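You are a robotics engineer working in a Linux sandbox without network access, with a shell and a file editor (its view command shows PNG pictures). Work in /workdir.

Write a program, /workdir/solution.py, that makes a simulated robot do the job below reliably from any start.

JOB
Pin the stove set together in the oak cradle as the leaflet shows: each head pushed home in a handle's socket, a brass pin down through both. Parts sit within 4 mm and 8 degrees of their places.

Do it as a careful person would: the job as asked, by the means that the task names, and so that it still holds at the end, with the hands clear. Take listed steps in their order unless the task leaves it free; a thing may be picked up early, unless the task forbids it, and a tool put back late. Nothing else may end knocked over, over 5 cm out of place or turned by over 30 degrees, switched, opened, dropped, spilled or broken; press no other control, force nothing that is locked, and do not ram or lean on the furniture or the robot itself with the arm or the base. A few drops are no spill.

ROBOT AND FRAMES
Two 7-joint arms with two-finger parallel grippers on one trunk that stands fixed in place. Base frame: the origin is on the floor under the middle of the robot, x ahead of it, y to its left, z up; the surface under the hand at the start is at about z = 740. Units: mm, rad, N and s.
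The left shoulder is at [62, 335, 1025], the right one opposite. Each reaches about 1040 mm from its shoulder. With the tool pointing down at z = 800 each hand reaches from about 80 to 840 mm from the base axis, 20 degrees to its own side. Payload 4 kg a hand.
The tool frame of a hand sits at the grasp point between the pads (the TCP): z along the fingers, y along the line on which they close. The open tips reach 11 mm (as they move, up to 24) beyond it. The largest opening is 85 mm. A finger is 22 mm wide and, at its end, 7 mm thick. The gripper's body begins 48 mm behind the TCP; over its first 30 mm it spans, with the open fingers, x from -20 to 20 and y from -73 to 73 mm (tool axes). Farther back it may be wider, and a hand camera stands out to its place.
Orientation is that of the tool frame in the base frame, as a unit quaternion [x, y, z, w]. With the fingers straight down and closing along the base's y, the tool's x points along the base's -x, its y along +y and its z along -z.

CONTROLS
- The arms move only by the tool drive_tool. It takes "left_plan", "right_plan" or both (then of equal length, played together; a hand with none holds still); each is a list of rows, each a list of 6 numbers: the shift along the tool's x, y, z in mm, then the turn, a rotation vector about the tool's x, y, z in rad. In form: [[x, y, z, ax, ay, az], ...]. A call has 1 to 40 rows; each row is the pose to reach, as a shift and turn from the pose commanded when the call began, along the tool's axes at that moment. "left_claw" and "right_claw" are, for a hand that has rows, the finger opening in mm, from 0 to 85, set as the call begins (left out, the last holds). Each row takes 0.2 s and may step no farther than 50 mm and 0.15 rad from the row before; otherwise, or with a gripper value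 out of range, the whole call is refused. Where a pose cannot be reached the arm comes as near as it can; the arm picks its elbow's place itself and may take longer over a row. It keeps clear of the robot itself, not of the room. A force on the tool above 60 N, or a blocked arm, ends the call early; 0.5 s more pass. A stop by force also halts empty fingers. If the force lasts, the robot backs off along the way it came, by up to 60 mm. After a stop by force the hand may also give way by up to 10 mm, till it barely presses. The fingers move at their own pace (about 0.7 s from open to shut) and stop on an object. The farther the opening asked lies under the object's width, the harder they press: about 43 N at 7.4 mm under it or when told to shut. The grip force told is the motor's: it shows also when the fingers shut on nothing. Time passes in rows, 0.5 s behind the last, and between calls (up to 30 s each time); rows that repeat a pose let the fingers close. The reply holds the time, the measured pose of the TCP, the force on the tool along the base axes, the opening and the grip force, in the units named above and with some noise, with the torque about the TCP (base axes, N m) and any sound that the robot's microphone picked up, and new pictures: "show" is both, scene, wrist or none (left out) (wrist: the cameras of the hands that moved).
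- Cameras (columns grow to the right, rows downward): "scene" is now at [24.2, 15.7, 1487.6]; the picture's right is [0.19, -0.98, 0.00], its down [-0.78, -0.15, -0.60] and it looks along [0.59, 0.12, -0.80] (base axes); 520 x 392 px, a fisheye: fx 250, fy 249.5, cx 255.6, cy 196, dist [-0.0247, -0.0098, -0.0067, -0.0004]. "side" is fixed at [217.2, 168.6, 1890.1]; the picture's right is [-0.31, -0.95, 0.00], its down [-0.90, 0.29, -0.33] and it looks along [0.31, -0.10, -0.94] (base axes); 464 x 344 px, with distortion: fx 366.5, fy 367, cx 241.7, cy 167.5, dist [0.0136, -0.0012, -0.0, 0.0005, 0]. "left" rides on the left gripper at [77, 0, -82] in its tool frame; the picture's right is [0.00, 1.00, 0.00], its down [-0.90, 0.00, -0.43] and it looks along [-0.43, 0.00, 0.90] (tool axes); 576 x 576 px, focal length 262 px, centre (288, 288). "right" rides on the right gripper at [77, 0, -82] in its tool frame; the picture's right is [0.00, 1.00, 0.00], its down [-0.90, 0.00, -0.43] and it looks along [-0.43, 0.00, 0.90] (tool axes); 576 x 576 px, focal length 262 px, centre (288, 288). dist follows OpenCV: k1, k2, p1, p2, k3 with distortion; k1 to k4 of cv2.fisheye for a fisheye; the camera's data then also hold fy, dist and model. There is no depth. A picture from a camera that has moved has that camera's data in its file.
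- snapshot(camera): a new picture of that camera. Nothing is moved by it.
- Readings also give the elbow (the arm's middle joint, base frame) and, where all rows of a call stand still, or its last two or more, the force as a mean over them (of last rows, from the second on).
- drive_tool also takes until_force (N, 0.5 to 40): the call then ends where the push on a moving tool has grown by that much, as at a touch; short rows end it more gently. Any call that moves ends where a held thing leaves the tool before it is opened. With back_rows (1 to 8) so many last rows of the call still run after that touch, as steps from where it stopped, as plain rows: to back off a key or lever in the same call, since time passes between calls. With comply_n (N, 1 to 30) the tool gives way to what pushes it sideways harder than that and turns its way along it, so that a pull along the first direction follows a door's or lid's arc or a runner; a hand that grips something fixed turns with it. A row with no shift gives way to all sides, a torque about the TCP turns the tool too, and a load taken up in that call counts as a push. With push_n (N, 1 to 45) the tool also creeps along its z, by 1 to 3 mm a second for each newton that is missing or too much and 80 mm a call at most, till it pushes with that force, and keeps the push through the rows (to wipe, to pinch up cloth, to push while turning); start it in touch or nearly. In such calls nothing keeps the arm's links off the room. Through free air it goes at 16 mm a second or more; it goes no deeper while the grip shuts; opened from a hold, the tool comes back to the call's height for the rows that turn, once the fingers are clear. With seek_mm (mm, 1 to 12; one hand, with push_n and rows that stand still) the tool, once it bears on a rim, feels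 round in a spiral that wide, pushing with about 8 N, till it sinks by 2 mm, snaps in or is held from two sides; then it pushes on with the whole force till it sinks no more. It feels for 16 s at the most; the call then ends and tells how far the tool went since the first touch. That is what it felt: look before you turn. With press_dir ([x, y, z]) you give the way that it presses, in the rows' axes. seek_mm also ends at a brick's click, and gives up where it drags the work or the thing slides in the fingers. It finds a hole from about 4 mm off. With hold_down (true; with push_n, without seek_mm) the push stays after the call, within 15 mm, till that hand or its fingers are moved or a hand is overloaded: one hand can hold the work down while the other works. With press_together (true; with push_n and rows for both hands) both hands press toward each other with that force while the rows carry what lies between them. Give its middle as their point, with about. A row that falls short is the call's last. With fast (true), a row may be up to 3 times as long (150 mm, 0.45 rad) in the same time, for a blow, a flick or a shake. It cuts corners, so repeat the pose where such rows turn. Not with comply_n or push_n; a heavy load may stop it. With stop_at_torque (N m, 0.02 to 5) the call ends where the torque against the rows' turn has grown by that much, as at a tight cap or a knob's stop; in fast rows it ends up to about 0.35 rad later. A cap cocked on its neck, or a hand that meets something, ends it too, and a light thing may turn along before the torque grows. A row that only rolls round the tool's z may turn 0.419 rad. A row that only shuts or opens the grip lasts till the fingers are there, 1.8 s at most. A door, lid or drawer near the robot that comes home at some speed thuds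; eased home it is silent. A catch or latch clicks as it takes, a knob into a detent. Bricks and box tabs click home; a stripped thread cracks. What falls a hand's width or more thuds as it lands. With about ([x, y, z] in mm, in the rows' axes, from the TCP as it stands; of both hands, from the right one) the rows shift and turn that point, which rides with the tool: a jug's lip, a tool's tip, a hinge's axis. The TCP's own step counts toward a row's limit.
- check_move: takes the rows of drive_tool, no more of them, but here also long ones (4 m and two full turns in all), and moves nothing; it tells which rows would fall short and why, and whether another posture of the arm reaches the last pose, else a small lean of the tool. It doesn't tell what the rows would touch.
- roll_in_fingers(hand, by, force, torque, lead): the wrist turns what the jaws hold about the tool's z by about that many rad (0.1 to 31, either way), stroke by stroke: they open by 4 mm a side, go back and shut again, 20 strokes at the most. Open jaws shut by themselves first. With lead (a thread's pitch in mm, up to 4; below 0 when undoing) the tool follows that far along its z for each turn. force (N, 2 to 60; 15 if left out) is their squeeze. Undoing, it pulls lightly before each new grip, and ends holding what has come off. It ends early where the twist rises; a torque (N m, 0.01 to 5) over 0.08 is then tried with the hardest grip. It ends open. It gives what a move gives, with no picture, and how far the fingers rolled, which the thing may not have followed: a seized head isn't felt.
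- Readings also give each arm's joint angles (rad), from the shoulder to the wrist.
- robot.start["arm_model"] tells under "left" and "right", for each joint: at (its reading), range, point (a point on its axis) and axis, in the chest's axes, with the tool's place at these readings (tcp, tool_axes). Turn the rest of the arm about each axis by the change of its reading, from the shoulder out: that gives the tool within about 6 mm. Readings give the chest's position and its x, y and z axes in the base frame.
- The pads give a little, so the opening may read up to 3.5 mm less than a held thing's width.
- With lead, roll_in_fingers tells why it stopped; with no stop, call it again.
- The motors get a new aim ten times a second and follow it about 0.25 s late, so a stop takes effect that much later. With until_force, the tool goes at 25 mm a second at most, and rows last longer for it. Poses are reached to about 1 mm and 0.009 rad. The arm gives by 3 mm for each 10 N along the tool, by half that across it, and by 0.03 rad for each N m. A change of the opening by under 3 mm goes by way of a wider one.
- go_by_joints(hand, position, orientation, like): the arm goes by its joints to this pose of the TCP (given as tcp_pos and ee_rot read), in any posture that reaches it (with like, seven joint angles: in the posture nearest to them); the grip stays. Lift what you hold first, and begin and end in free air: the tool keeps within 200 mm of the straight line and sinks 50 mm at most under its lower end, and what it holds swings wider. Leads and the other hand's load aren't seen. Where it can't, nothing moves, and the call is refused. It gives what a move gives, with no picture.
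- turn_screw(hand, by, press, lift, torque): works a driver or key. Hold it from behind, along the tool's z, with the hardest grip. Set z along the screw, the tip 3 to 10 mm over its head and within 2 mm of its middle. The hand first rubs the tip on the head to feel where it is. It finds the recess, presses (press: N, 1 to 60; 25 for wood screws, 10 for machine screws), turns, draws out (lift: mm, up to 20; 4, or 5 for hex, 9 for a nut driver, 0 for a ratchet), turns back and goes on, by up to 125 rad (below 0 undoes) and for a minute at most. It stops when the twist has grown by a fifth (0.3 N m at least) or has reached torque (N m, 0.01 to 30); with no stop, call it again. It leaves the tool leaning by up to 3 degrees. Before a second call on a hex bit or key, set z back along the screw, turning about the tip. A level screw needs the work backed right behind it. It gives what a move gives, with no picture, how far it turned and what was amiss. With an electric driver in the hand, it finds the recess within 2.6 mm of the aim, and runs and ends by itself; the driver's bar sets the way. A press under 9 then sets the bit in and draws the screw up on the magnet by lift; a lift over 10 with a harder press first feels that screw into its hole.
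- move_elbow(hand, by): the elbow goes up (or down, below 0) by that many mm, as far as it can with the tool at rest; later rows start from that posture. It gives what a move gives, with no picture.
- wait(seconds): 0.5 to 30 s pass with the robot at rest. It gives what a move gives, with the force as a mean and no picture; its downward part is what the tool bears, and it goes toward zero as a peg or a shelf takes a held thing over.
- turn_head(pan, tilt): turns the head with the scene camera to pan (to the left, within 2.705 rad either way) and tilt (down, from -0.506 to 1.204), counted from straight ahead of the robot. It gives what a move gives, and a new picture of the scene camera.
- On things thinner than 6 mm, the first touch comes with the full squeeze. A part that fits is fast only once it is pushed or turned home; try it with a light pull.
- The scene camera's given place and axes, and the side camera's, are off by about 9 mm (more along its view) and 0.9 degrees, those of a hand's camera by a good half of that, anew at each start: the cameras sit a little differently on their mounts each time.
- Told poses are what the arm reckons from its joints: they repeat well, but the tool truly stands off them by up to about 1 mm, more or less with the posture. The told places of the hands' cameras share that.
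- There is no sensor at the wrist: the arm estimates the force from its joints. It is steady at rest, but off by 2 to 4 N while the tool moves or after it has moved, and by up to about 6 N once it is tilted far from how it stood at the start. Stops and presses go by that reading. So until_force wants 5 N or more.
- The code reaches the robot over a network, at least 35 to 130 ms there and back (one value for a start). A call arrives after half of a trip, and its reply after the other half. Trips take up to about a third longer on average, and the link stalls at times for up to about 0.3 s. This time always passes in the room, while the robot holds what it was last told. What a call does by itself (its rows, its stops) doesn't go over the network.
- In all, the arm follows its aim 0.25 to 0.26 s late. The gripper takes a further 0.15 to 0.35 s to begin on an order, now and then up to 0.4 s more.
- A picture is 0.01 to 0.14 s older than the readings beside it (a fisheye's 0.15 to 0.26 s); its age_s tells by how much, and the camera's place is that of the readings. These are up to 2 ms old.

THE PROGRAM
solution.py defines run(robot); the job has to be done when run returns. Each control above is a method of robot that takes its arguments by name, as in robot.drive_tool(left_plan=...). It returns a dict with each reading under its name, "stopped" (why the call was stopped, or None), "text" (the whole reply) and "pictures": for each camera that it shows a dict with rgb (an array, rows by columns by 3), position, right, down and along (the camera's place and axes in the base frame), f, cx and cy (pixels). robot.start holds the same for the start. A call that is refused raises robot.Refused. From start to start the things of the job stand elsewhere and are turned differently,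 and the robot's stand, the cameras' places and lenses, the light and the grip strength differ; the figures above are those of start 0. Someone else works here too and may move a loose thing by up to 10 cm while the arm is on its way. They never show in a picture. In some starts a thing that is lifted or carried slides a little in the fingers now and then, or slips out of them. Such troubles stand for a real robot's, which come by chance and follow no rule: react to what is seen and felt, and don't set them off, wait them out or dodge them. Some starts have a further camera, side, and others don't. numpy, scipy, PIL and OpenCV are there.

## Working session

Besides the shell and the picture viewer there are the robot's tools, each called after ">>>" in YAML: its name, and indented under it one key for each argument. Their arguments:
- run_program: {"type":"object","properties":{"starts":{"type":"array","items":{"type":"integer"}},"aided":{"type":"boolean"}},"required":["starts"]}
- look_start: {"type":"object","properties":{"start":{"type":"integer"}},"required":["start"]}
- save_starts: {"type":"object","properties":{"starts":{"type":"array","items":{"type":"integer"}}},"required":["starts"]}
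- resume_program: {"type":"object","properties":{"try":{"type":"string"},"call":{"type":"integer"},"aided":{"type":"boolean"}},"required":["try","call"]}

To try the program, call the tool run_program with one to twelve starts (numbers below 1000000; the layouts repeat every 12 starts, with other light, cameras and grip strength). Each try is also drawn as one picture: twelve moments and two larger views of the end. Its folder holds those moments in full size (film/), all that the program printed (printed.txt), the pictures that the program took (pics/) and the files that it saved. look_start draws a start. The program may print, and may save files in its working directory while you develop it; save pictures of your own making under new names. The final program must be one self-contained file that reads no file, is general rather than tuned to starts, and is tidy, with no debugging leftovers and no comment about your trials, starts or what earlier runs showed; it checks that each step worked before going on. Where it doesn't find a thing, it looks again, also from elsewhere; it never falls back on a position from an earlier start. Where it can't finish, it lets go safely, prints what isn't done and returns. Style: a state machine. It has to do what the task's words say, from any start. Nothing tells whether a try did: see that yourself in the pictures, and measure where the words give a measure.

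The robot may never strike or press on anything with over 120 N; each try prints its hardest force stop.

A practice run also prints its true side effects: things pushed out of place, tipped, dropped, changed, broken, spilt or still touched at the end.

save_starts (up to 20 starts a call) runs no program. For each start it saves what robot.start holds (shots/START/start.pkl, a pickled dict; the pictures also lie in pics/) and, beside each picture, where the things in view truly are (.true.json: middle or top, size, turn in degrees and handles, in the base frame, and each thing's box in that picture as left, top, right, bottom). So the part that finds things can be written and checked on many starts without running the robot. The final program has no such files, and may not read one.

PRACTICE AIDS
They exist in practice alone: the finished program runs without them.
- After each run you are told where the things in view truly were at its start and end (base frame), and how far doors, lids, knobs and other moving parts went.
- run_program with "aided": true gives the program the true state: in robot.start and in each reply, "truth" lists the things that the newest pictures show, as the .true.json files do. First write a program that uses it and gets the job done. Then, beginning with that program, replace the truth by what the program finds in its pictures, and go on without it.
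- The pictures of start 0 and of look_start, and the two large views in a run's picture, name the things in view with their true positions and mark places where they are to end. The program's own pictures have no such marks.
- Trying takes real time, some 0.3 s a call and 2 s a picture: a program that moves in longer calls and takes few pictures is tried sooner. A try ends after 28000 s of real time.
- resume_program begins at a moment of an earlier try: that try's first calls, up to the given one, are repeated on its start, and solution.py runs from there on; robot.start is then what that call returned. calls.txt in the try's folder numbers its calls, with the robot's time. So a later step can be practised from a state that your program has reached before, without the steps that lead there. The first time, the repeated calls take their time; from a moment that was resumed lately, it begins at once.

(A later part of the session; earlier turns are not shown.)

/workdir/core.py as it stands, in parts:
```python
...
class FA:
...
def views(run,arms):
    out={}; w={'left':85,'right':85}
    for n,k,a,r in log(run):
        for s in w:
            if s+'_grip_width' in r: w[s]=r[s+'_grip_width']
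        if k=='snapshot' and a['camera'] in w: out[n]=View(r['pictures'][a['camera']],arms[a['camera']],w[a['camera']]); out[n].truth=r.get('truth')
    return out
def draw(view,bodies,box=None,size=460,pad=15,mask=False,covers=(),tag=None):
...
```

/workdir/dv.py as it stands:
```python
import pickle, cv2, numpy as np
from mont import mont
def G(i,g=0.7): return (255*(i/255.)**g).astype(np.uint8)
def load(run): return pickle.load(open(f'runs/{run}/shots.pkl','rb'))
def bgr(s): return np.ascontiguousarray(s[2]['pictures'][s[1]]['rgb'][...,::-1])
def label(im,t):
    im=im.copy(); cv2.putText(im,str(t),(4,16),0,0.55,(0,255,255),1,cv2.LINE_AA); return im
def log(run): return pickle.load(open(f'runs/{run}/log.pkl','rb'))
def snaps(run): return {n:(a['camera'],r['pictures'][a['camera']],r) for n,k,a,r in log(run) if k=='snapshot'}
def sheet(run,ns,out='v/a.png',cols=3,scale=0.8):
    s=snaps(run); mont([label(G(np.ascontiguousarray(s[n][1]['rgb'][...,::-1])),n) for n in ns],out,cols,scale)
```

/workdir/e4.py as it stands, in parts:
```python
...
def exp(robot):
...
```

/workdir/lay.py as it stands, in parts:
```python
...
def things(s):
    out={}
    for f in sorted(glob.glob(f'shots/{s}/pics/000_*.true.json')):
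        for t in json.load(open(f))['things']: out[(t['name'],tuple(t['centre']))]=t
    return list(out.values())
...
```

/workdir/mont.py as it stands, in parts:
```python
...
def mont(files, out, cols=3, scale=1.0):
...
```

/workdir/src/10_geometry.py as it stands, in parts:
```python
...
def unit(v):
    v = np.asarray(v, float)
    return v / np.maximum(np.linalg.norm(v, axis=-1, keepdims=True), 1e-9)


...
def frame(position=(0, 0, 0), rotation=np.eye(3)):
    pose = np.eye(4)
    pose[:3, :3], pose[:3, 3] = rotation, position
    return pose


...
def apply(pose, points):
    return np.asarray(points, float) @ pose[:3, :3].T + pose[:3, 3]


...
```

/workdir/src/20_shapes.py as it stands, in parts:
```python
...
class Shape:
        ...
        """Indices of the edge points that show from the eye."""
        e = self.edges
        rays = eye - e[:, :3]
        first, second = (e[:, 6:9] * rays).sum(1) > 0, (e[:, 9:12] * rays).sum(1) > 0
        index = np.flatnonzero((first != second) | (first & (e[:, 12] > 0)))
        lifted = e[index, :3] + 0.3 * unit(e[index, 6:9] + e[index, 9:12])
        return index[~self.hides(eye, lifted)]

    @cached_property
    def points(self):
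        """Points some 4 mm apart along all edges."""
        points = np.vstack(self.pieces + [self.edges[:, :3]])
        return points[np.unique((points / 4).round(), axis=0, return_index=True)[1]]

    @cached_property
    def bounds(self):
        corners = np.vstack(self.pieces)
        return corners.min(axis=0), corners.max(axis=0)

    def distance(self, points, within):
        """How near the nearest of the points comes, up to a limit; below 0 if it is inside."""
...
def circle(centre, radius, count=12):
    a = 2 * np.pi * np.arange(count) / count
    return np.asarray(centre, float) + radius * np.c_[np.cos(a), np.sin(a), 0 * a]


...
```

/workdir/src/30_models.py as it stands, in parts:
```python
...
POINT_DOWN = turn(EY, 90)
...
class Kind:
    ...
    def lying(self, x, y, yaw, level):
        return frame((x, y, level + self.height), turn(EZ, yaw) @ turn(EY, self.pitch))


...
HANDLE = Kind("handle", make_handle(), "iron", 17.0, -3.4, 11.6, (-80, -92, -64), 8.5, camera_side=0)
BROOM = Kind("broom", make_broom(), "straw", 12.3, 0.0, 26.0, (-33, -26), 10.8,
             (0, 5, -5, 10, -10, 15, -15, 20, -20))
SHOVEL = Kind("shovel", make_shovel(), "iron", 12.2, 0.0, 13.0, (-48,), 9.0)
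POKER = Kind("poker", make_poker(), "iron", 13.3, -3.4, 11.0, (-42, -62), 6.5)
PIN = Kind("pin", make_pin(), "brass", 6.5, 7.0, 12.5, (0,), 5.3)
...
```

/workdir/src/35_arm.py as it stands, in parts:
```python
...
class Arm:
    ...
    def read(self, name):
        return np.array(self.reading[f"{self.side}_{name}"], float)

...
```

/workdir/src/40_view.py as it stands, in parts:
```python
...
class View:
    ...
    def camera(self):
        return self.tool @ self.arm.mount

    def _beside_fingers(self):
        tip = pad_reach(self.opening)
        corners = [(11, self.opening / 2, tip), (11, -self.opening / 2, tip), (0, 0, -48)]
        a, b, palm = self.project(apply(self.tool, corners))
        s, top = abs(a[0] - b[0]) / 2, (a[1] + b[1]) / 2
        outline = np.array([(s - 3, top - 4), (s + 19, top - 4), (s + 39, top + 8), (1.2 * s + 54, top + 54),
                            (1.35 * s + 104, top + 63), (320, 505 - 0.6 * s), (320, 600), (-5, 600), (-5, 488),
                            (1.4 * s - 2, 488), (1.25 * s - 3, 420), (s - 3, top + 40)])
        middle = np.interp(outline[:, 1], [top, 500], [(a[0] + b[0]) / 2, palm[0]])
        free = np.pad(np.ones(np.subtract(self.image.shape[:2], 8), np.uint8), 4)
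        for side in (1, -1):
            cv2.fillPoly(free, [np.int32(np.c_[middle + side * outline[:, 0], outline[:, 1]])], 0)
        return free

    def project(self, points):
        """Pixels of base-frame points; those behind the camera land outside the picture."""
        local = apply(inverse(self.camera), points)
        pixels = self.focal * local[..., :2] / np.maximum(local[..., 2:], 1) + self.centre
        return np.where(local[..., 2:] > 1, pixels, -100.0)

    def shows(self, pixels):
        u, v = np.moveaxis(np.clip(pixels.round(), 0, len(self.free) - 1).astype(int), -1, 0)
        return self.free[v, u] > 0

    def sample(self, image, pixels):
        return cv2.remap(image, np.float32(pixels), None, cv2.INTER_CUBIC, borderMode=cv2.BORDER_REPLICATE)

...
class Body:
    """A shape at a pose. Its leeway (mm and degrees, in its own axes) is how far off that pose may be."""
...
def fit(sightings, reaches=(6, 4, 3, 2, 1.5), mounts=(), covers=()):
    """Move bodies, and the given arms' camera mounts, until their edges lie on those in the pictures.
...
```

>>> run_program:
  starts: [0,1,2,3,4,5,6,7,8,9,10,11]
  aided: true

```text
start 0: the program ran to its end; ended at 48 s after 21 calls; force stops 0; side effects: none; picture: runs/009_start0/film.png
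truly, at the start (base frame, mm): socket handle middle [696.0, -196.0, 751.0], turned 2.0 degrees; poker head middle [433.0, 380.0, 749.0], turned -72.0 degrees; brass pin middle [512.0, -226.0, 770.0], turned -90.0 degrees; socket handle middle [677.0, -272.0, 751.0], turned -6.0 degrees; shovel head middle [629.0, 377.0, 752.0], turned -86.0 degrees; brass pin middle [512.0, -269.0, 771.0], turned -90.0 degrees; socket handle middle [604.0, -382.0, 751.0], turned -5.0 degrees; stove broom head middle [802.0, 537.0, 752.0], turned -87.0 degrees; brass pin middle [513.0, -314.0, 771.0], turned -90.0 degrees
truly, at the end (base frame, mm): socket handle middle [696.0, -196.0, 751.0], turned 2.0 degrees; poker head middle [433.0, 380.0, 749.0], turned -72.0 degrees; brass pin middle [512.0, -226.0, 770.0], turned -90.0 degrees; socket handle middle [677.0, -272.0, 751.0], turned -6.0 degrees; shovel head middle [629.0, 377.0, 752.0], turned -86.0 degrees; brass pin middle [512.0, -269.0, 771.0], turned -90.0 degrees; socket handle middle [604.0, -382.0, 751.0], turned -5.0 degrees; stove broom head middle [802.0, 537.0, 752.0], turned -87.0 degrees; brass pin middle [513.0, -314.0, 771.0], turned -90.0 degrees; stove set leaflet middle [929.0, 60.0, 873.0], turned -90.0 degrees
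48.0

start 1: the program ran to its end; ended at 58 s after 21 calls; force stops 0; side effects: none; picture: runs/009_start1/film.png
truly, at the start (base frame, mm): socket handle middle [674.0, -198.0, 751.0], turned -3.0 degrees; poker head middle [522.0, 345.0, 749.0], turned -86.0 degrees; brass pin middle [512.0, -226.0, 770.0], turned -90.0 degrees; socket handle middle [663.0, -262.0, 751.0], turned 0.0 degrees; shovel head middle [626.0, 387.0, 752.0], turned -93.0 degrees; brass pin middle [512.0, -269.0, 771.0], turned -90.0 degrees; socket handle middle [777.0, -344.0, 751.0], turned -10.0 degrees; stove broom head middle [881.0, 406.0, 752.0], turned 137.0 degrees; brass pin middle [513.0, -314.0, 771.0], turned -90.0 degrees
truly, at the end (base frame, mm): socket handle middle [674.0, -198.0, 751.0], turned -3.0 degrees; poker head middle [522.0, 345.0, 749.0], turned -86.0 degrees; brass pin middle [512.0, -226.0, 770.0], turned -90.0 degrees; socket handle middle [663.0, -262.0, 751.0], turned 0.0 degrees; shovel head middle [626.0, 387.0, 752.0], turned -93.0 degrees; brass pin middle [512.0, -269.0, 771.0], turned -90.0 degrees; socket handle middle [777.0, -344.0, 751.0], turned -10.0 degrees; stove broom head middle [881.0, 406.0, 752.0], turned 137.0 degrees; brass pin middle [513.0, -314.0, 771.0], turned -90.0 degrees; stove set leaflet middle [926.0, 49.0, 873.0], turned -90.0 degrees
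58.2

start 2: the program ran to its end; ended at 60 s after 21 calls; force stops 0; side effects: none; picture: runs/009_start2/film.png
truly, at the start (base frame, mm): socket handle middle [656.0, -124.0, 751.0], turned 5.0 degrees; poker head middle [471.0, 400.0, 749.0], turned -106.0 degrees; brass pin middle [512.0, -176.0, 770.0], turned -90.0 degrees; socket handle middle [742.0, -235.0, 751.0], turned 1.0 degrees; shovel head middle [644.0, 421.0, 752.0], turned -69.0 degrees; brass pin middle [512.0, -219.0, 771.0], turned -90.0 degrees; socket handle middle [648.0, -346.0, 751.0], turned -1.0 degrees; stove broom head middle [803.0, 520.0, 752.0], turned -87.0 degrees; brass pin middle [513.0, -264.0, 771.0], turned -90.0 degrees
truly, at the end (base frame, mm): socket handle middle [656.0, -124.0, 751.0], turned 5.0 degrees; poker head middle [471.0, 400.0, 749.0], turned -106.0 degrees; socket handle middle [742.0, -235.0, 751.0], turned 1.0 degrees; shovel head middle [644.0, 421.0, 752.0], turned -69.0 degrees; brass pin middle [512.0, -219.0, 771.0], turned -90.0 degrees; socket handle middle [648.0, -346.0, 751.0], turned -1.0 degrees; stove broom head middle [803.0, 520.0, 752.0], turned -87.0 degrees; brass pin middle [513.0, -264.0, 771.0], turned -90.0 degrees; stove set leaflet middle [923.0, 104.0, 873.0], turned -90.0 degrees
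59.6

start 3: the program ran to its end; ended at 59 s after 21 calls; force stops 0; side effects: none; picture: runs/009_start3/film.png
truly, at the start (base frame, mm): socket handle middle [698.0, -159.0, 751.0], turned 2.0 degrees; poker head middle [673.0, 318.0, 749.0], turned -120.0 degrees; brass pin middle [562.0, -226.0, 770.0], turned -90.0 degrees; socket handle middle [752.0, -240.0, 751.0], turned 5.0 degrees; shovel head middle [446.0, 220.0, 752.0], turned 55.0 degrees; brass pin middle [562.0, -270.0, 771.0], turned -90.0 degrees; socket handle middle [717.0, -364.0, 751.0], turned 5.0 degrees; stove broom head middle [856.0, 516.0, 752.0], turned -10.0 degrees; brass pin middle [563.0, -314.0, 771.0], turned -90.0 degrees
truly, at the end (base frame, mm): socket handle middle [698.0, -159.0, 751.0], turned 2.0 degrees; poker head middle [673.0, 318.0, 749.0], turned -120.0 degrees; brass pin middle [562.0, -226.0, 770.0], turned -90.0 degrees; socket handle middle [752.0, -240.0, 751.0], turned 5.0 degrees; shovel head middle [446.0, 220.0, 752.0], turned 55.0 degrees; brass pin middle [562.0, -270.0, 771.0], turned -90.0 degrees; socket handle middle [717.0, -364.0, 751.0], turned 5.0 degrees; stove broom head middle [856.0, 516.0, 752.0], turned -10.0 degrees; brass pin middle [563.0, -314.0, 771.0], turned -90.0 degrees; stove set leaflet middle [972.0, 86.0, 873.0], turned -89.0 degrees
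58.9

start 4: the program ran to its end; ended at 49 s after 21 calls; force stops 0; side effects: none; picture: runs/009_start4/film.png
truly, at the start (base frame, mm): socket handle middle [604.0, -116.0, 751.0], turned -8.0 degrees; poker head middle [481.0, 338.0, 749.0], turned -81.0 degrees; brass pin middle [512.0, -176.0, 770.0], turned -90.0 degrees; socket handle middle [674.0, -219.0, 751.0], turned 2.0 degrees; shovel head middle [368.0, 223.0, 752.0], turned 87.0 degrees; brass pin middle [512.0, -219.0, 771.0], turned -90.0 degrees; socket handle middle [586.0, -336.0, 751.0], turned 4.0 degrees; stove broom head middle [754.0, 537.0, 752.0], turned -12.0 degrees; brass pin middle [513.0, -264.0, 771.0], turned -90.0 degrees
truly, at the end (base frame, mm): socket handle middle [604.0, -116.0, 751.0], turned -8.0 degrees; poker head middle [481.0, 338.0, 749.0], turned -81.0 degrees; brass pin middle [512.0, -176.0, 770.0], turned -90.0 degrees; socket handle middle [674.0, -219.0, 751.0], turned 2.0 degrees; shovel head middle [368.0, 223.0, 752.0], turned 87.0 degrees; brass pin middle [512.0, -219.0, 771.0], turned -90.0 degrees; socket handle middle [586.0, -336.0, 751.0], turned 4.0 degrees; stove broom head middle [754.0, 537.0, 752.0], turned -12.0 degrees; brass pin middle [513.0, -264.0, 771.0], turned -90.0 degrees; stove set leaflet middle [915.0, 152.0, 873.0], turned -90.0 degrees
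48.5

start 5: the program ran to its end; ended at 58 s after 21 calls; force stops 0; side effects: none; picture: runs/009_start5/film.png
truly, at the start (base frame, mm): socket handle middle [700.0, -186.0, 751.0], turned 6.0 degrees; poker head middle [506.0, 417.0, 749.0], turned -81.0 degrees; brass pin middle [512.0, -226.0, 770.0], turned -90.0 degrees; socket handle middle [678.0, -266.0, 751.0], turned 4.0 degrees; shovel head middle [389.0, 444.0, 752.0], turned -94.0 degrees; brass pin middle [512.0, -269.0, 771.0], turned -90.0 degrees; socket handle middle [784.0, -361.0, 751.0], turned -17.0 degrees; stove broom head middle [752.0, 362.0, 752.0], turned 93.0 degrees; brass pin middle [513.0, -314.0, 771.0], turned -90.0 degrees
truly, at the end (base frame, mm): socket handle middle [700.0, -186.0, 751.0], turned 6.0 degrees; poker head middle [506.0, 417.0, 749.0], turned -81.0 degrees; brass pin middle [512.0, -226.0, 770.0], turned -90.0 degrees; socket handle middle [678.0, -266.0, 751.0], turned 4.0 degrees; shovel head middle [389.0, 444.0, 752.0], turned -94.0 degrees; brass pin middle [512.0, -269.0, 771.0], turned -90.0 degrees; socket handle middle [784.0, -361.0, 751.0], turned -17.0 degrees; stove broom head middle [752.0, 362.0, 752.0], turned 93.0 degrees; brass pin middle [513.0, -314.0, 771.0], turned -90.0 degrees; stove set leaflet middle [929.0, 60.0, 873.0], turned -90.0 degrees
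57.8

start 6: the program ran to its end; ended at 57 s after 21 calls; force stops 0; side effects: none; picture: runs/009_start6/film.png
truly, at the start (base frame, mm): socket handle middle [698.0, -115.0, 751.0], turned -8.0 degrees; poker head middle [454.0, 379.0, 749.0], turned -92.0 degrees; brass pin middle [512.0, -176.0, 770.0], turned -90.0 degrees; socket handle middle [674.0, -206.0, 751.0], turned -1.0 degrees; shovel head middle [625.0, 476.0, 752.0], turned -90.0 degrees; brass pin middle [512.0, -219.0, 771.0], turned -90.0 degrees; socket handle middle [599.0, -319.0, 751.0], turned -5.0 degrees; stove broom head middle [825.0, 481.0, 752.0], turned -18.0 degrees; brass pin middle [513.0, -264.0, 771.0], turned -90.0 degrees; stove set leaflet middle [929.0, 110.0, 873.0], turned -90.0 degrees
truly, at the end (base frame, mm): socket handle middle [698.0, -115.0, 751.0], turned -8.0 degrees; poker head middle [454.0, 379.0, 749.0], turned -92.0 degrees; brass pin middle [512.0, -176.0, 770.0], turned -90.0 degrees; socket handle middle [674.0, -206.0, 751.0], turned -1.0 degrees; shovel head middle [625.0, 476.0, 752.0], turned -90.0 degrees; brass pin middle [512.0, -219.0, 771.0], turned -90.0 degrees; socket handle middle [599.0, -319.0, 751.0], turned -5.0 degrees; stove broom head middle [825.0, 481.0, 752.0], turned -18.0 degrees; brass pin middle [513.0, -264.0, 771.0], turned -90.0 degrees; stove set leaflet middle [929.0, 110.0, 873.0], turned -90.0 degrees
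56.9

start 7: the program ran to its end; ended at 48 s after 21 calls; force stops 0; side effects: none; picture: runs/009_start7/film.png
truly, at the start (base frame, mm): socket handle middle [693.0, -260.0, 751.0], turned 6.0 degrees; poker head middle [678.0, 232.0, 749.0], turned -59.0 degrees; brass pin middle [562.0, -326.0, 770.0], turned -90.0 degrees; socket handle middle [704.0, -347.0, 751.0], turned -10.0 degrees; shovel head middle [440.0, 123.0, 752.0], turned 8.0 degrees; brass pin middle [562.0, -370.0, 771.0], turned -90.0 degrees; socket handle middle [752.0, -477.0, 751.0], turned -16.0 degrees; stove broom head middle [931.0, 372.0, 752.0], turned 37.0 degrees; brass pin middle [563.0, -414.0, 771.0], turned -90.0 degrees
truly, at the end (base frame, mm): socket handle middle [693.0, -260.0, 751.0], turned 6.0 degrees; poker head middle [678.0, 232.0, 749.0], turned -59.0 degrees; brass pin middle [562.0, -326.0, 770.0], turned -90.0 degrees; socket handle middle [704.0, -347.0, 751.0], turned -10.0 degrees; shovel head middle [440.0, 123.0, 752.0], turned 8.0 degrees; brass pin middle [562.0, -370.0, 771.0], turned -90.0 degrees; socket handle middle [752.0, -477.0, 751.0], turned -16.0 degrees; stove broom head middle [931.0, 372.0, 752.0], turned 37.0 degrees; brass pin middle [563.0, -414.0, 771.0], turned -90.0 degrees; stove set leaflet middle [951.0, -33.0, 873.0], turned -89.0 degrees
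48.2

start 8: the program ran to its end; ended at 58 s after 21 calls; force stops 0; side effects: none; picture: runs/009_start8/film.png
truly, at the start (base frame, mm): socket handle middle [698.0, -107.0, 751.0], turned 1.0 degrees; poker head middle [410.0, 448.0, 749.0], turned -114.0 degrees; brass pin middle [512.0, -176.0, 770.0], turned -90.0 degrees; socket handle middle [772.0, -182.0, 751.0], turned 4.0 degrees; shovel head middle [631.0, 465.0, 752.0], turned -92.0 degrees; brass pin middle [512.0, -219.0, 771.0], turned -90.0 degrees; socket handle middle [743.0, -278.0, 751.0], turned 10.0 degrees; stove broom head middle [859.0, 493.0, 752.0], turned 153.0 degrees; brass pin middle [513.0, -264.0, 771.0], turned -90.0 degrees
truly, at the end (base frame, mm): socket handle middle [698.0, -107.0, 751.0], turned 1.0 degrees; poker head middle [410.0, 448.0, 749.0], turned -114.0 degrees; socket handle middle [772.0, -182.0, 751.0], turned 4.0 degrees; shovel head middle [631.0, 465.0, 752.0], turned -92.0 degrees; brass pin middle [512.0, -219.0, 771.0], turned -90.0 degrees; socket handle middle [743.0, -278.0, 751.0], turned 10.0 degrees; stove broom head middle [859.0, 493.0, 752.0], turned 153.0 degrees; brass pin middle [513.0, -264.0, 771.0], turned -90.0 degrees; stove set leaflet middle [902.0, 140.0, 873.0], turned -90.0 degrees
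58.3

start 9: the program ran to its end; ended at 59 s after 21 calls; force stops 0; side effects: none; picture: runs/009_start9/film.png
truly, at the start (base frame, mm): socket handle middle [672.0, -175.0, 751.0], turned -1.0 degrees; poker head middle [494.0, 437.0, 749.0], turned -77.0 degrees; brass pin middle [512.0, -226.0, 770.0], turned -90.0 degrees; socket handle middle [724.0, -258.0, 751.0], turned -10.0 degrees; shovel head middle [673.0, 272.0, 752.0], turned -7.0 degrees; brass pin middle [512.0, -269.0, 771.0], turned -90.0 degrees; socket handle middle [694.0, -365.0, 751.0], turned 9.0 degrees; stove broom head middle [883.0, 424.0, 752.0], turned -67.0 degrees; brass pin middle [513.0, -314.0, 771.0], turned -90.0 degrees
truly, at the end (base frame, mm): socket handle middle [672.0, -175.0, 751.0], turned -1.0 degrees; poker head middle [494.0, 437.0, 749.0], turned -77.0 degrees; brass pin middle [512.0, -226.0, 770.0], turned -90.0 degrees; socket handle middle [724.0, -258.0, 751.0], turned -10.0 degrees; shovel head middle [673.0, 272.0, 752.0], turned -7.0 degrees; brass pin middle [512.0, -269.0, 771.0], turned -90.0 degrees; socket handle middle [694.0, -365.0, 751.0], turned 9.0 degrees; stove broom head middle [883.0, 424.0, 752.0], turned -67.0 degrees; brass pin middle [513.0, -314.0, 771.0], turned -90.0 degrees; stove set leaflet middle [929.0, 60.0, 873.0], turned -90.0 degrees
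58.8

start 10: the program ran to its end; ended at 58 s after 21 calls; force stops 0; side effects: none; picture: runs/009_start10/film.png
truly, at the start (base frame, mm): socket handle middle [624.0, -162.0, 751.0], turned 4.0 degrees; poker head middle [536.0, 326.0, 749.0], turned -68.0 degrees; brass pin middle [562.0, -226.0, 770.0], turned -90.0 degrees; socket handle middle [732.0, -281.0, 751.0], turned -1.0 degrees; shovel head middle [709.0, 450.0, 752.0], turned -99.0 degrees; brass pin middle [562.0, -269.0, 771.0], turned -90.0 degrees; socket handle middle [714.0, -390.0, 751.0], turned -3.0 degrees; stove broom head middle [920.0, 502.0, 752.0], turned 35.0 degrees; brass pin middle [563.0, -314.0, 771.0], turned -90.0 degrees
truly, at the end (base frame, mm): socket handle middle [624.0, -162.0, 751.0], turned 4.0 degrees; poker head middle [536.0, 326.0, 749.0], turned -68.0 degrees; brass pin middle [562.0, -226.0, 770.0], turned -90.0 degrees; socket handle middle [732.0, -281.0, 751.0], turned -1.0 degrees; shovel head middle [709.0, 450.0, 752.0], turned -99.0 degrees; brass pin middle [562.0, -269.0, 771.0], turned -90.0 degrees; socket handle middle [714.0, -390.0, 751.0], turned -3.0 degrees; stove broom head middle [920.0, 502.0, 752.0], turned 35.0 degrees; brass pin middle [563.0, -314.0, 771.0], turned -90.0 degrees; stove set leaflet middle [962.0, 83.0, 873.0], turned -89.0 degrees
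57.5

start 11: the program ran to its end; ended at 56 s after 21 calls; force stops 0; side effects: none; picture: runs/009_start11/film.png
truly, at the start (base frame, mm): socket handle middle [661.0, -205.0, 751.0], turned -2.0 degrees; poker head middle [516.0, 356.0, 749.0], turned -91.0 degrees; brass pin middle [512.0, -276.0, 770.0], turned -90.0 degrees; socket handle middle [748.0, -307.0, 751.0], turned -3.0 degrees; shovel head middle [657.0, 378.0, 752.0], turned -90.0 degrees; brass pin middle [512.0, -319.0, 771.0], turned -90.0 degrees; socket handle middle [761.0, -428.0, 751.0], turned 13.0 degrees; stove broom head middle [793.0, 387.0, 752.0], turned 105.0 degrees; brass pin middle [513.0, -364.0, 771.0], turned -90.0 degrees
truly, at the end (base frame, mm): socket handle middle [661.0, -205.0, 751.0], turned -2.0 degrees; poker head middle [516.0, 356.0, 749.0], turned -91.0 degrees; brass pin middle [512.0, -276.0, 770.0], turned -90.0 degrees; socket handle middle [748.0, -307.0, 751.0], turned -3.0 degrees; shovel head middle [657.0, 378.0, 752.0], turned -90.0 degrees; brass pin middle [512.0, -319.0, 771.0], turned -90.0 degrees; socket handle middle [761.0, -428.0, 751.0], turned 13.0 degrees; stove broom head middle [793.0, 387.0, 752.0], turned 105.0 degrees; brass pin middle [513.0, -364.0, 771.0], turned -90.0 degrees; stove set leaflet middle [916.0, -1.0, 873.0], turned -89.0 degrees
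56.3
```

```bash
cd /workdir && python3 - <<'E'
from core import *
ims=[]
for s in (1,3,4,7,8,10):
    V=views(f'009_start{s}',{'left':FA('left'),'right':FA('right')}); k=list(V)
    ims+= [draw(V[k[i]],[],size=330,tag=s) for i in (0,1,2,6)]
mont(ims,'v/a.png',4,0.8)
E
```

```text
(no output)
```

View /workdir/v/a.png

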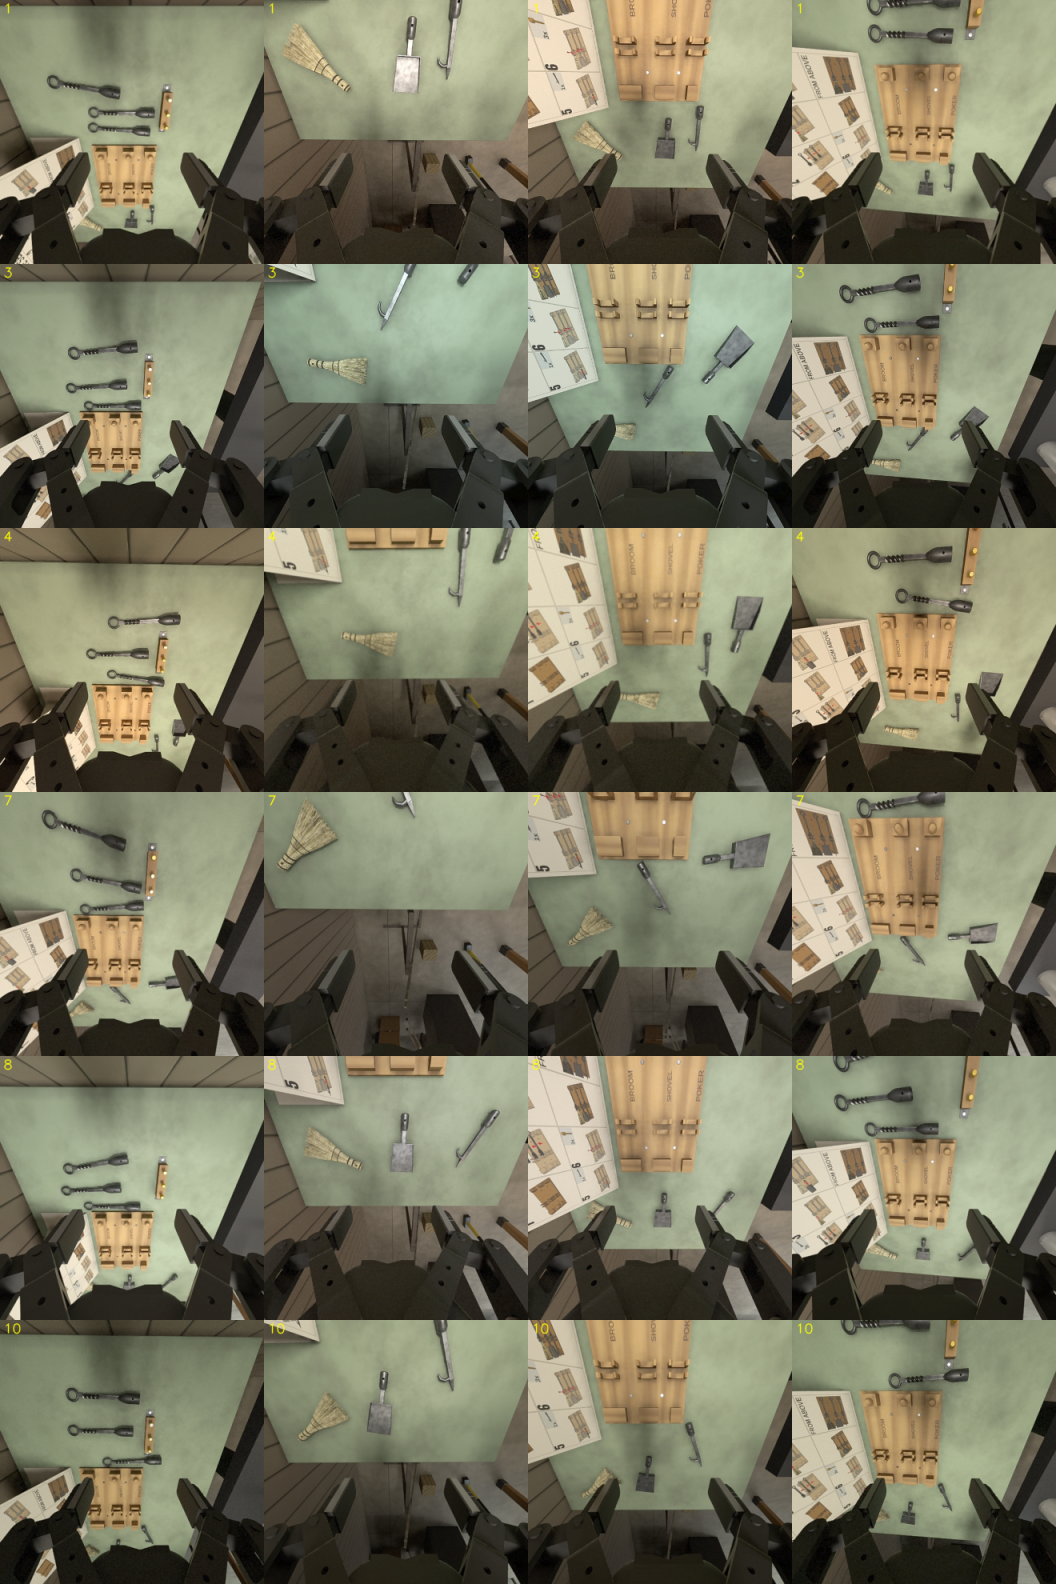

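```bash
cd /workdir && cat > src/45_find.py <<'E'
# ---------------------------------------------------------------- finding things by colour and outline

TINTS = {"table": (0, 0), "iron": (0.21, 0.33), "oak": (0.57, -0.36), "straw": (0.26, -0.12), "brass": (0.42, -0.95)}
WORK_AREA = ((230, -660), (1120, 720))


def colour_shares(view, table):
    """For each material, how well each pixel matches it. Tints count from the table's own."""
    logs = np.log(view.image + 4)
    tint = logs[..., [0, 2]] - logs[..., 1:2]
    greenish = tint[(view.free > 0) & (view.image[..., 1] > 60) & (tint.sum(axis=2) < 0) & (tint[..., 0] < 0.08)]
    tint = tint - (np.median(greenish, axis=0) if table is None else table)
    misfit = np.stack([((tint - centre) ** 2).sum(axis=2) for centre in TINTS.values()])
    shares = np.exp((misfit.min(axis=0) - misfit) / 0.02)
    return dict(zip(TINTS, np.float32(shares / shares.sum(axis=0))))


class TopView:
    """What the pictures show of one material on a level plane, drawn as seen from straight above."""

    def __init__(self, views, colour, level, cell, area=WORK_AREA):
        self.cell, self.corner = cell, np.array(area[0], float)
        x, y = np.meshgrid(*(np.arange(a, b, cell) for a, b in zip(*area)))
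        points = np.dstack([x, y, np.full(x.shape, level)])
        total, weight = np.zeros((2,) + x.shape)
        for view in views:
            pixels = view.project(points)
            steepness = unit(view.camera[:3, 3] - points)[..., 2].clip(0) ** 6 * view.shows(pixels)
            total += steepness * view.sample(view.shares[colour], pixels)
            weight += steepness
        self.map = np.float32(total / (weight + 1e-4))

    def draw(self, image, shape, pose, corner, value):
        for piece in shape.pieces:
            cells = (apply(pose, piece)[:, :2] - corner) / self.cell
            cv2.fillConvexPoly(image, cv2.convexHull(np.int32(cells * 16)), value, cv2.LINE_AA, 4)

    def erase(self, body):
        cover = np.zeros(self.map.shape, np.uint8)
        self.draw(cover, body.shape, body.pose, self.corner, 255)
        self.map[cv2.dilate(cover, np.ones((3, 3))) > 0] = 0

    def best_match(self, shape, rotations):
        """The best (score, x, y, rotation) for the shape's outline: filled inside, empty around it."""
        best, around = (-1, 0, 0, None), int(10 / self.cell)
        for rotation in rotations:
            flat = shape.points @ rotation[:2].T
            corner = flat.min(axis=0) - (around + 2) * self.cell
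            inside = np.zeros(np.int32(np.ptp(flat, axis=0)[::-1] / self.cell) + 2 * around + 5, np.uint8)
            self.draw(inside, shape, frame(rotation=rotation), corner, 255)
            rim = np.float32(cv2.dilate(inside, np.ones((2 * around - 1,) * 2)) > 127) * (inside == 0)
            kernel = np.float32(inside / inside.sum() - rim / rim.sum())
            _, score, _, cell = cv2.minMaxLoc(cv2.matchTemplate(self.map, kernel, cv2.TM_CCORR))
            if score > best[0]:
                best = (score, *(self.corner + np.multiply(cell, self.cell) - corner), rotation)
        return best


E
python3 - <<'E'
p='/workdir/src/40_view.py'; s=open(p).read()
s=s.replace('''    def _beside_fingers(self):''','''    @cached_property
    def shares(self):
        return colour_shares(self, None)

    def _beside_fingers(self):''')
open(p,'w').write(s)
E
cat > t10.py <<'E'
from core import *
import time
pal=np.array([(60,140,60),(200,200,200),(30,110,220),(140,230,230),(255,0,255)],float)
ims=[]
for s in (0,3,7,8):
    V=list(views(f'009_start{s}',{'left':FA('left'),'right':FA('right')}).values())
    for i in (0,2,3):
        sh=V[i].shares; ims.append(np.uint8(np.stack(list(sh.values()),-1)@pal*V[i].free[...,None]))
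    t=time.time(); T=[TopView([V[i] for i in (0,1,2,6)],c,752,2.5).map for c in TINTS]; print(time.time()-t)
    ims.append(np.uint8((np.stack(T,-1)@pal).clip(0,255)).transpose(1,0,2)[::-1,::-1].copy())
mont(ims,'v/a.png',4,0.6)
E
python3 t10.py
```

```text
0.32636356353759766
0.31134676933288574
0.31376218795776367
0.31494569778442383
```

View /workdir/v/a.png

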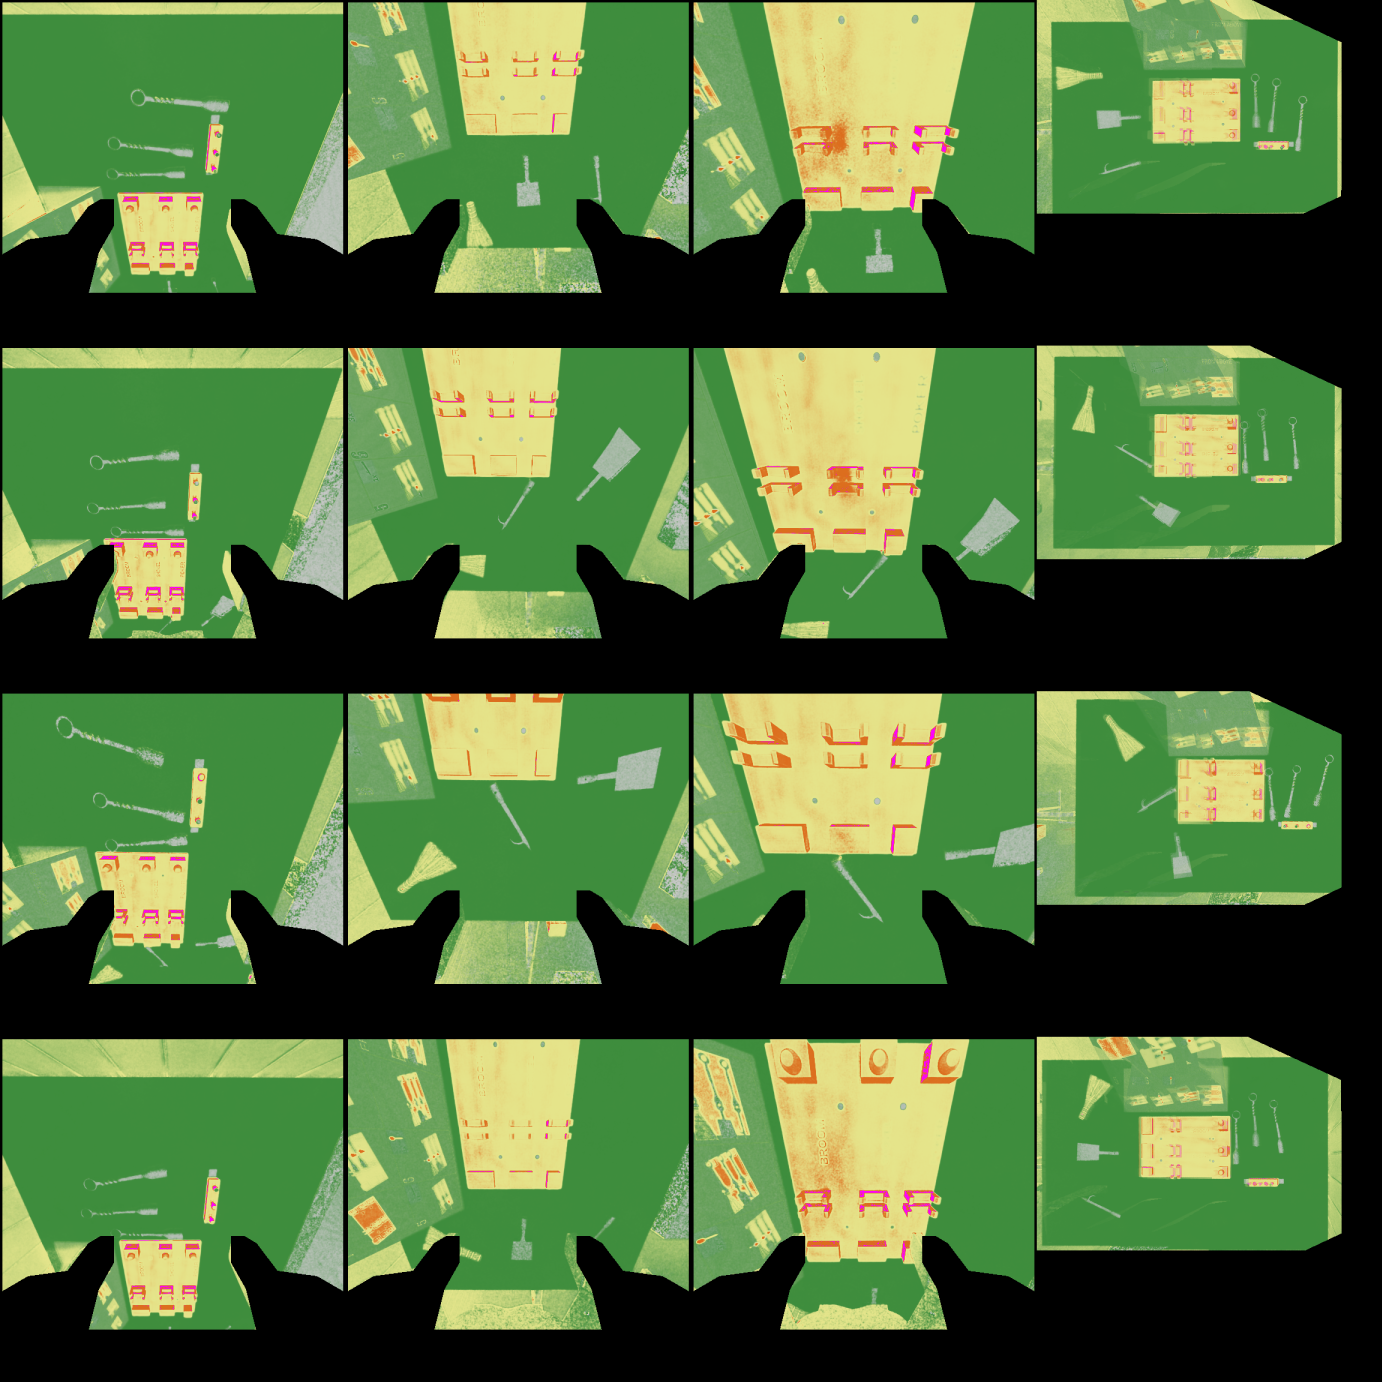

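```bash
cd /workdir && cat >> core.py <<'E'
def truth_bodies(s):
    from lay import things
    out=[]
    for t in things(s):
        n=t['name']; x,y,z=t['centre']; yaw=t['yaw']; d=np.array([np.cos(np.radians(yaw)),np.sin(np.radians(yaw))])
        if 'handle' in n: k=HANDLE; p=np.array([x,y])-95*d; yaw+=180
        elif 'broom' in n: k=BROOM; p=np.array([x,y])+75*d
        elif 'shovel' in n: k=SHOVEL; p=np.array([x,y])+74*d
        elif 'poker' in n: k=POKER; p=np.array([x,y])+76*d-12.5*np.array([-d[1],d[0]])
        elif 'pin' in n: b=Body(PIN.shape,frame((x,y,789.7),POINT_DOWN)); b.kind=PIN; out.append(b); continue
        else: continue
        b=Body(k.shape,k.lying(*p,yaw,740)); b.kind=k; out.append(b)
    return out
def silhouette(v,b,pieces=None):
    m=np.zeros((576,576),np.uint8)
    for p in (pieces or b.shape.pieces): cv2.fillConvexPoly(m,cv2.convexHull(np.int32(v.project(apply(b.pose,p)).clip(-2000,2000))),1)
    return m
E
cat > t11.py <<'E'
from core import *
import matplotlib; matplotlib.use('Agg')
import matplotlib.pyplot as plt
E
python3 t11.py 2>&1 | tail -1
cat > t11.py <<'E'
from core import *
D={}
for s in range(12):
    V=list(views(f'009_start{s}',{'left':FA('left'),'right':FA('right')}).values()); B=truth_bodies(s)
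    for i in (0,1,2,6):
        v=V[i]; logs=np.log(v.image+4); tint=logs[...,[0,2]]-logs[...,1:2]
        g=(v.free>0)&(v.image[...,1]>60)&(tint.sum(2)<0)&(tint[...,0]<0.08); t0=np.median(tint[g],axis=0); l0=np.median(logs[...,1][g])
        f=np.dstack([tint-t0,logs[...,1]-l0])
        if i<2: print(s,v.arm.side[0],t0.round(2),int(np.exp(l0)),end=' | ' if i==0 else '\n')
        for b in B:
            b2=Body(b.shape,b.pose,(3,3,1,1,1,1) if b.kind is not PIN else (1,3,3,0,0,0)); fit([(b2,v)])
            if b2.seen<20 or b2.support<0.55: continue
            m=cv2.erode(silhouette(v,b2,b.shape.pieces[:3] if b.kind is PIN else None),np.ones((3,3)))&v.free; D.setdefault(b.kind.colour,[]).append(f[m>0])
        for name,pts in (('oak',[(x,y,752) for x in range(600,720,3) for y in range(0,120,3)]),('table',[(x,y,740) for x in range(330,450,3) for y in range(-400,0,3)])):
            px=v.project(np.array(pts,float)); px=px[v.shows(px)].round().astype(int); D.setdefault(name,[]).append(f[px[:,1],px[:,0]])
im=np.full((700,1400,3),255,np.uint8); col={'table':(0,160,0),'oak':(0,120,255),'straw':(200,200,0),'iron':(60,60,60),'brass':(255,0,255)}
for k in col:
    d=np.vstack(D[k]); print(k,len(d),[np.percentile(d[:,j],(5,50,95)).round(2).tolist() for j in range(3)])
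    for p in d[np.random.randint(len(d),size=2500)]:
        cv2.circle(im,(int(200+p[0]*400),int(200-p[1]*300)),1,col[k],-1); cv2.circle(im,(int(1200+p[2]*250),int(200-p[1]*300)),1,col[k],-1)
cv2.imwrite('v/a.png',im)
E
python3 t11.py
```

```text
ModuleNotFoundError: No module named 'matplotlib'
0 r [ 0.02 -0.3 ] 149 | 0 l [-0.03 -0.25] 143
1 r [-0.06 -0.3 ] 134 | 1 l [-0.03 -0.29] 152
2 r [-0.04 -0.26] 123 | 2 l [-0.05 -0.25] 117
3 r [-0.08 -0.26] 137 | 3 l [-0.17 -0.2 ] 147
4 r [ 0.   -0.34] 145 | 4 l [-0.07 -0.3 ] 139
5 r [-0.02 -0.25] 125 | 5 l [-0.08 -0.23] 137
6 r [ 0.01 -0.31] 128 | 6 l [-0.05 -0.29] 126
7 r [-0.06 -0.27] 135 | 7 l [-0.08 -0.26] 132
8 r [-0.09 -0.25] 148 | 8 l [-0.07 -0.23] 139
9 r [-0.08 -0.28] 108 | 9 l [-0.08 -0.25] 134
10 r [-0.09 -0.31] 109 | 10 l [-0.07 -0.29] 123
11 r [-0.09 -0.22] 119 | 11 l [-0.1 -0.2] 123
table 98582 [[-0.01, 0.0, 0.01], [-0.01, 0.0, 0.02], [-0.04, 0.11, 0.24]]
oak 57600 [[0.31, 0.34, 0.49], [-0.45, -0.21, -0.16], [-0.94, -0.04, 0.22]]
straw 98637 [[0.08, 0.16, 0.2], [-0.21, -0.1, -0.02], [-0.79, -0.1, 0.23]]
iron 234806 [[-0.0, 0.09, 0.13], [-0.04, 0.18, 0.23], [-1.66, -0.79, 0.29]]
brass 2567 [[0.06, 0.33, 0.48], [-1.36, -0.51, 0.1], [-0.84, -0.32, 0.63]]
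```

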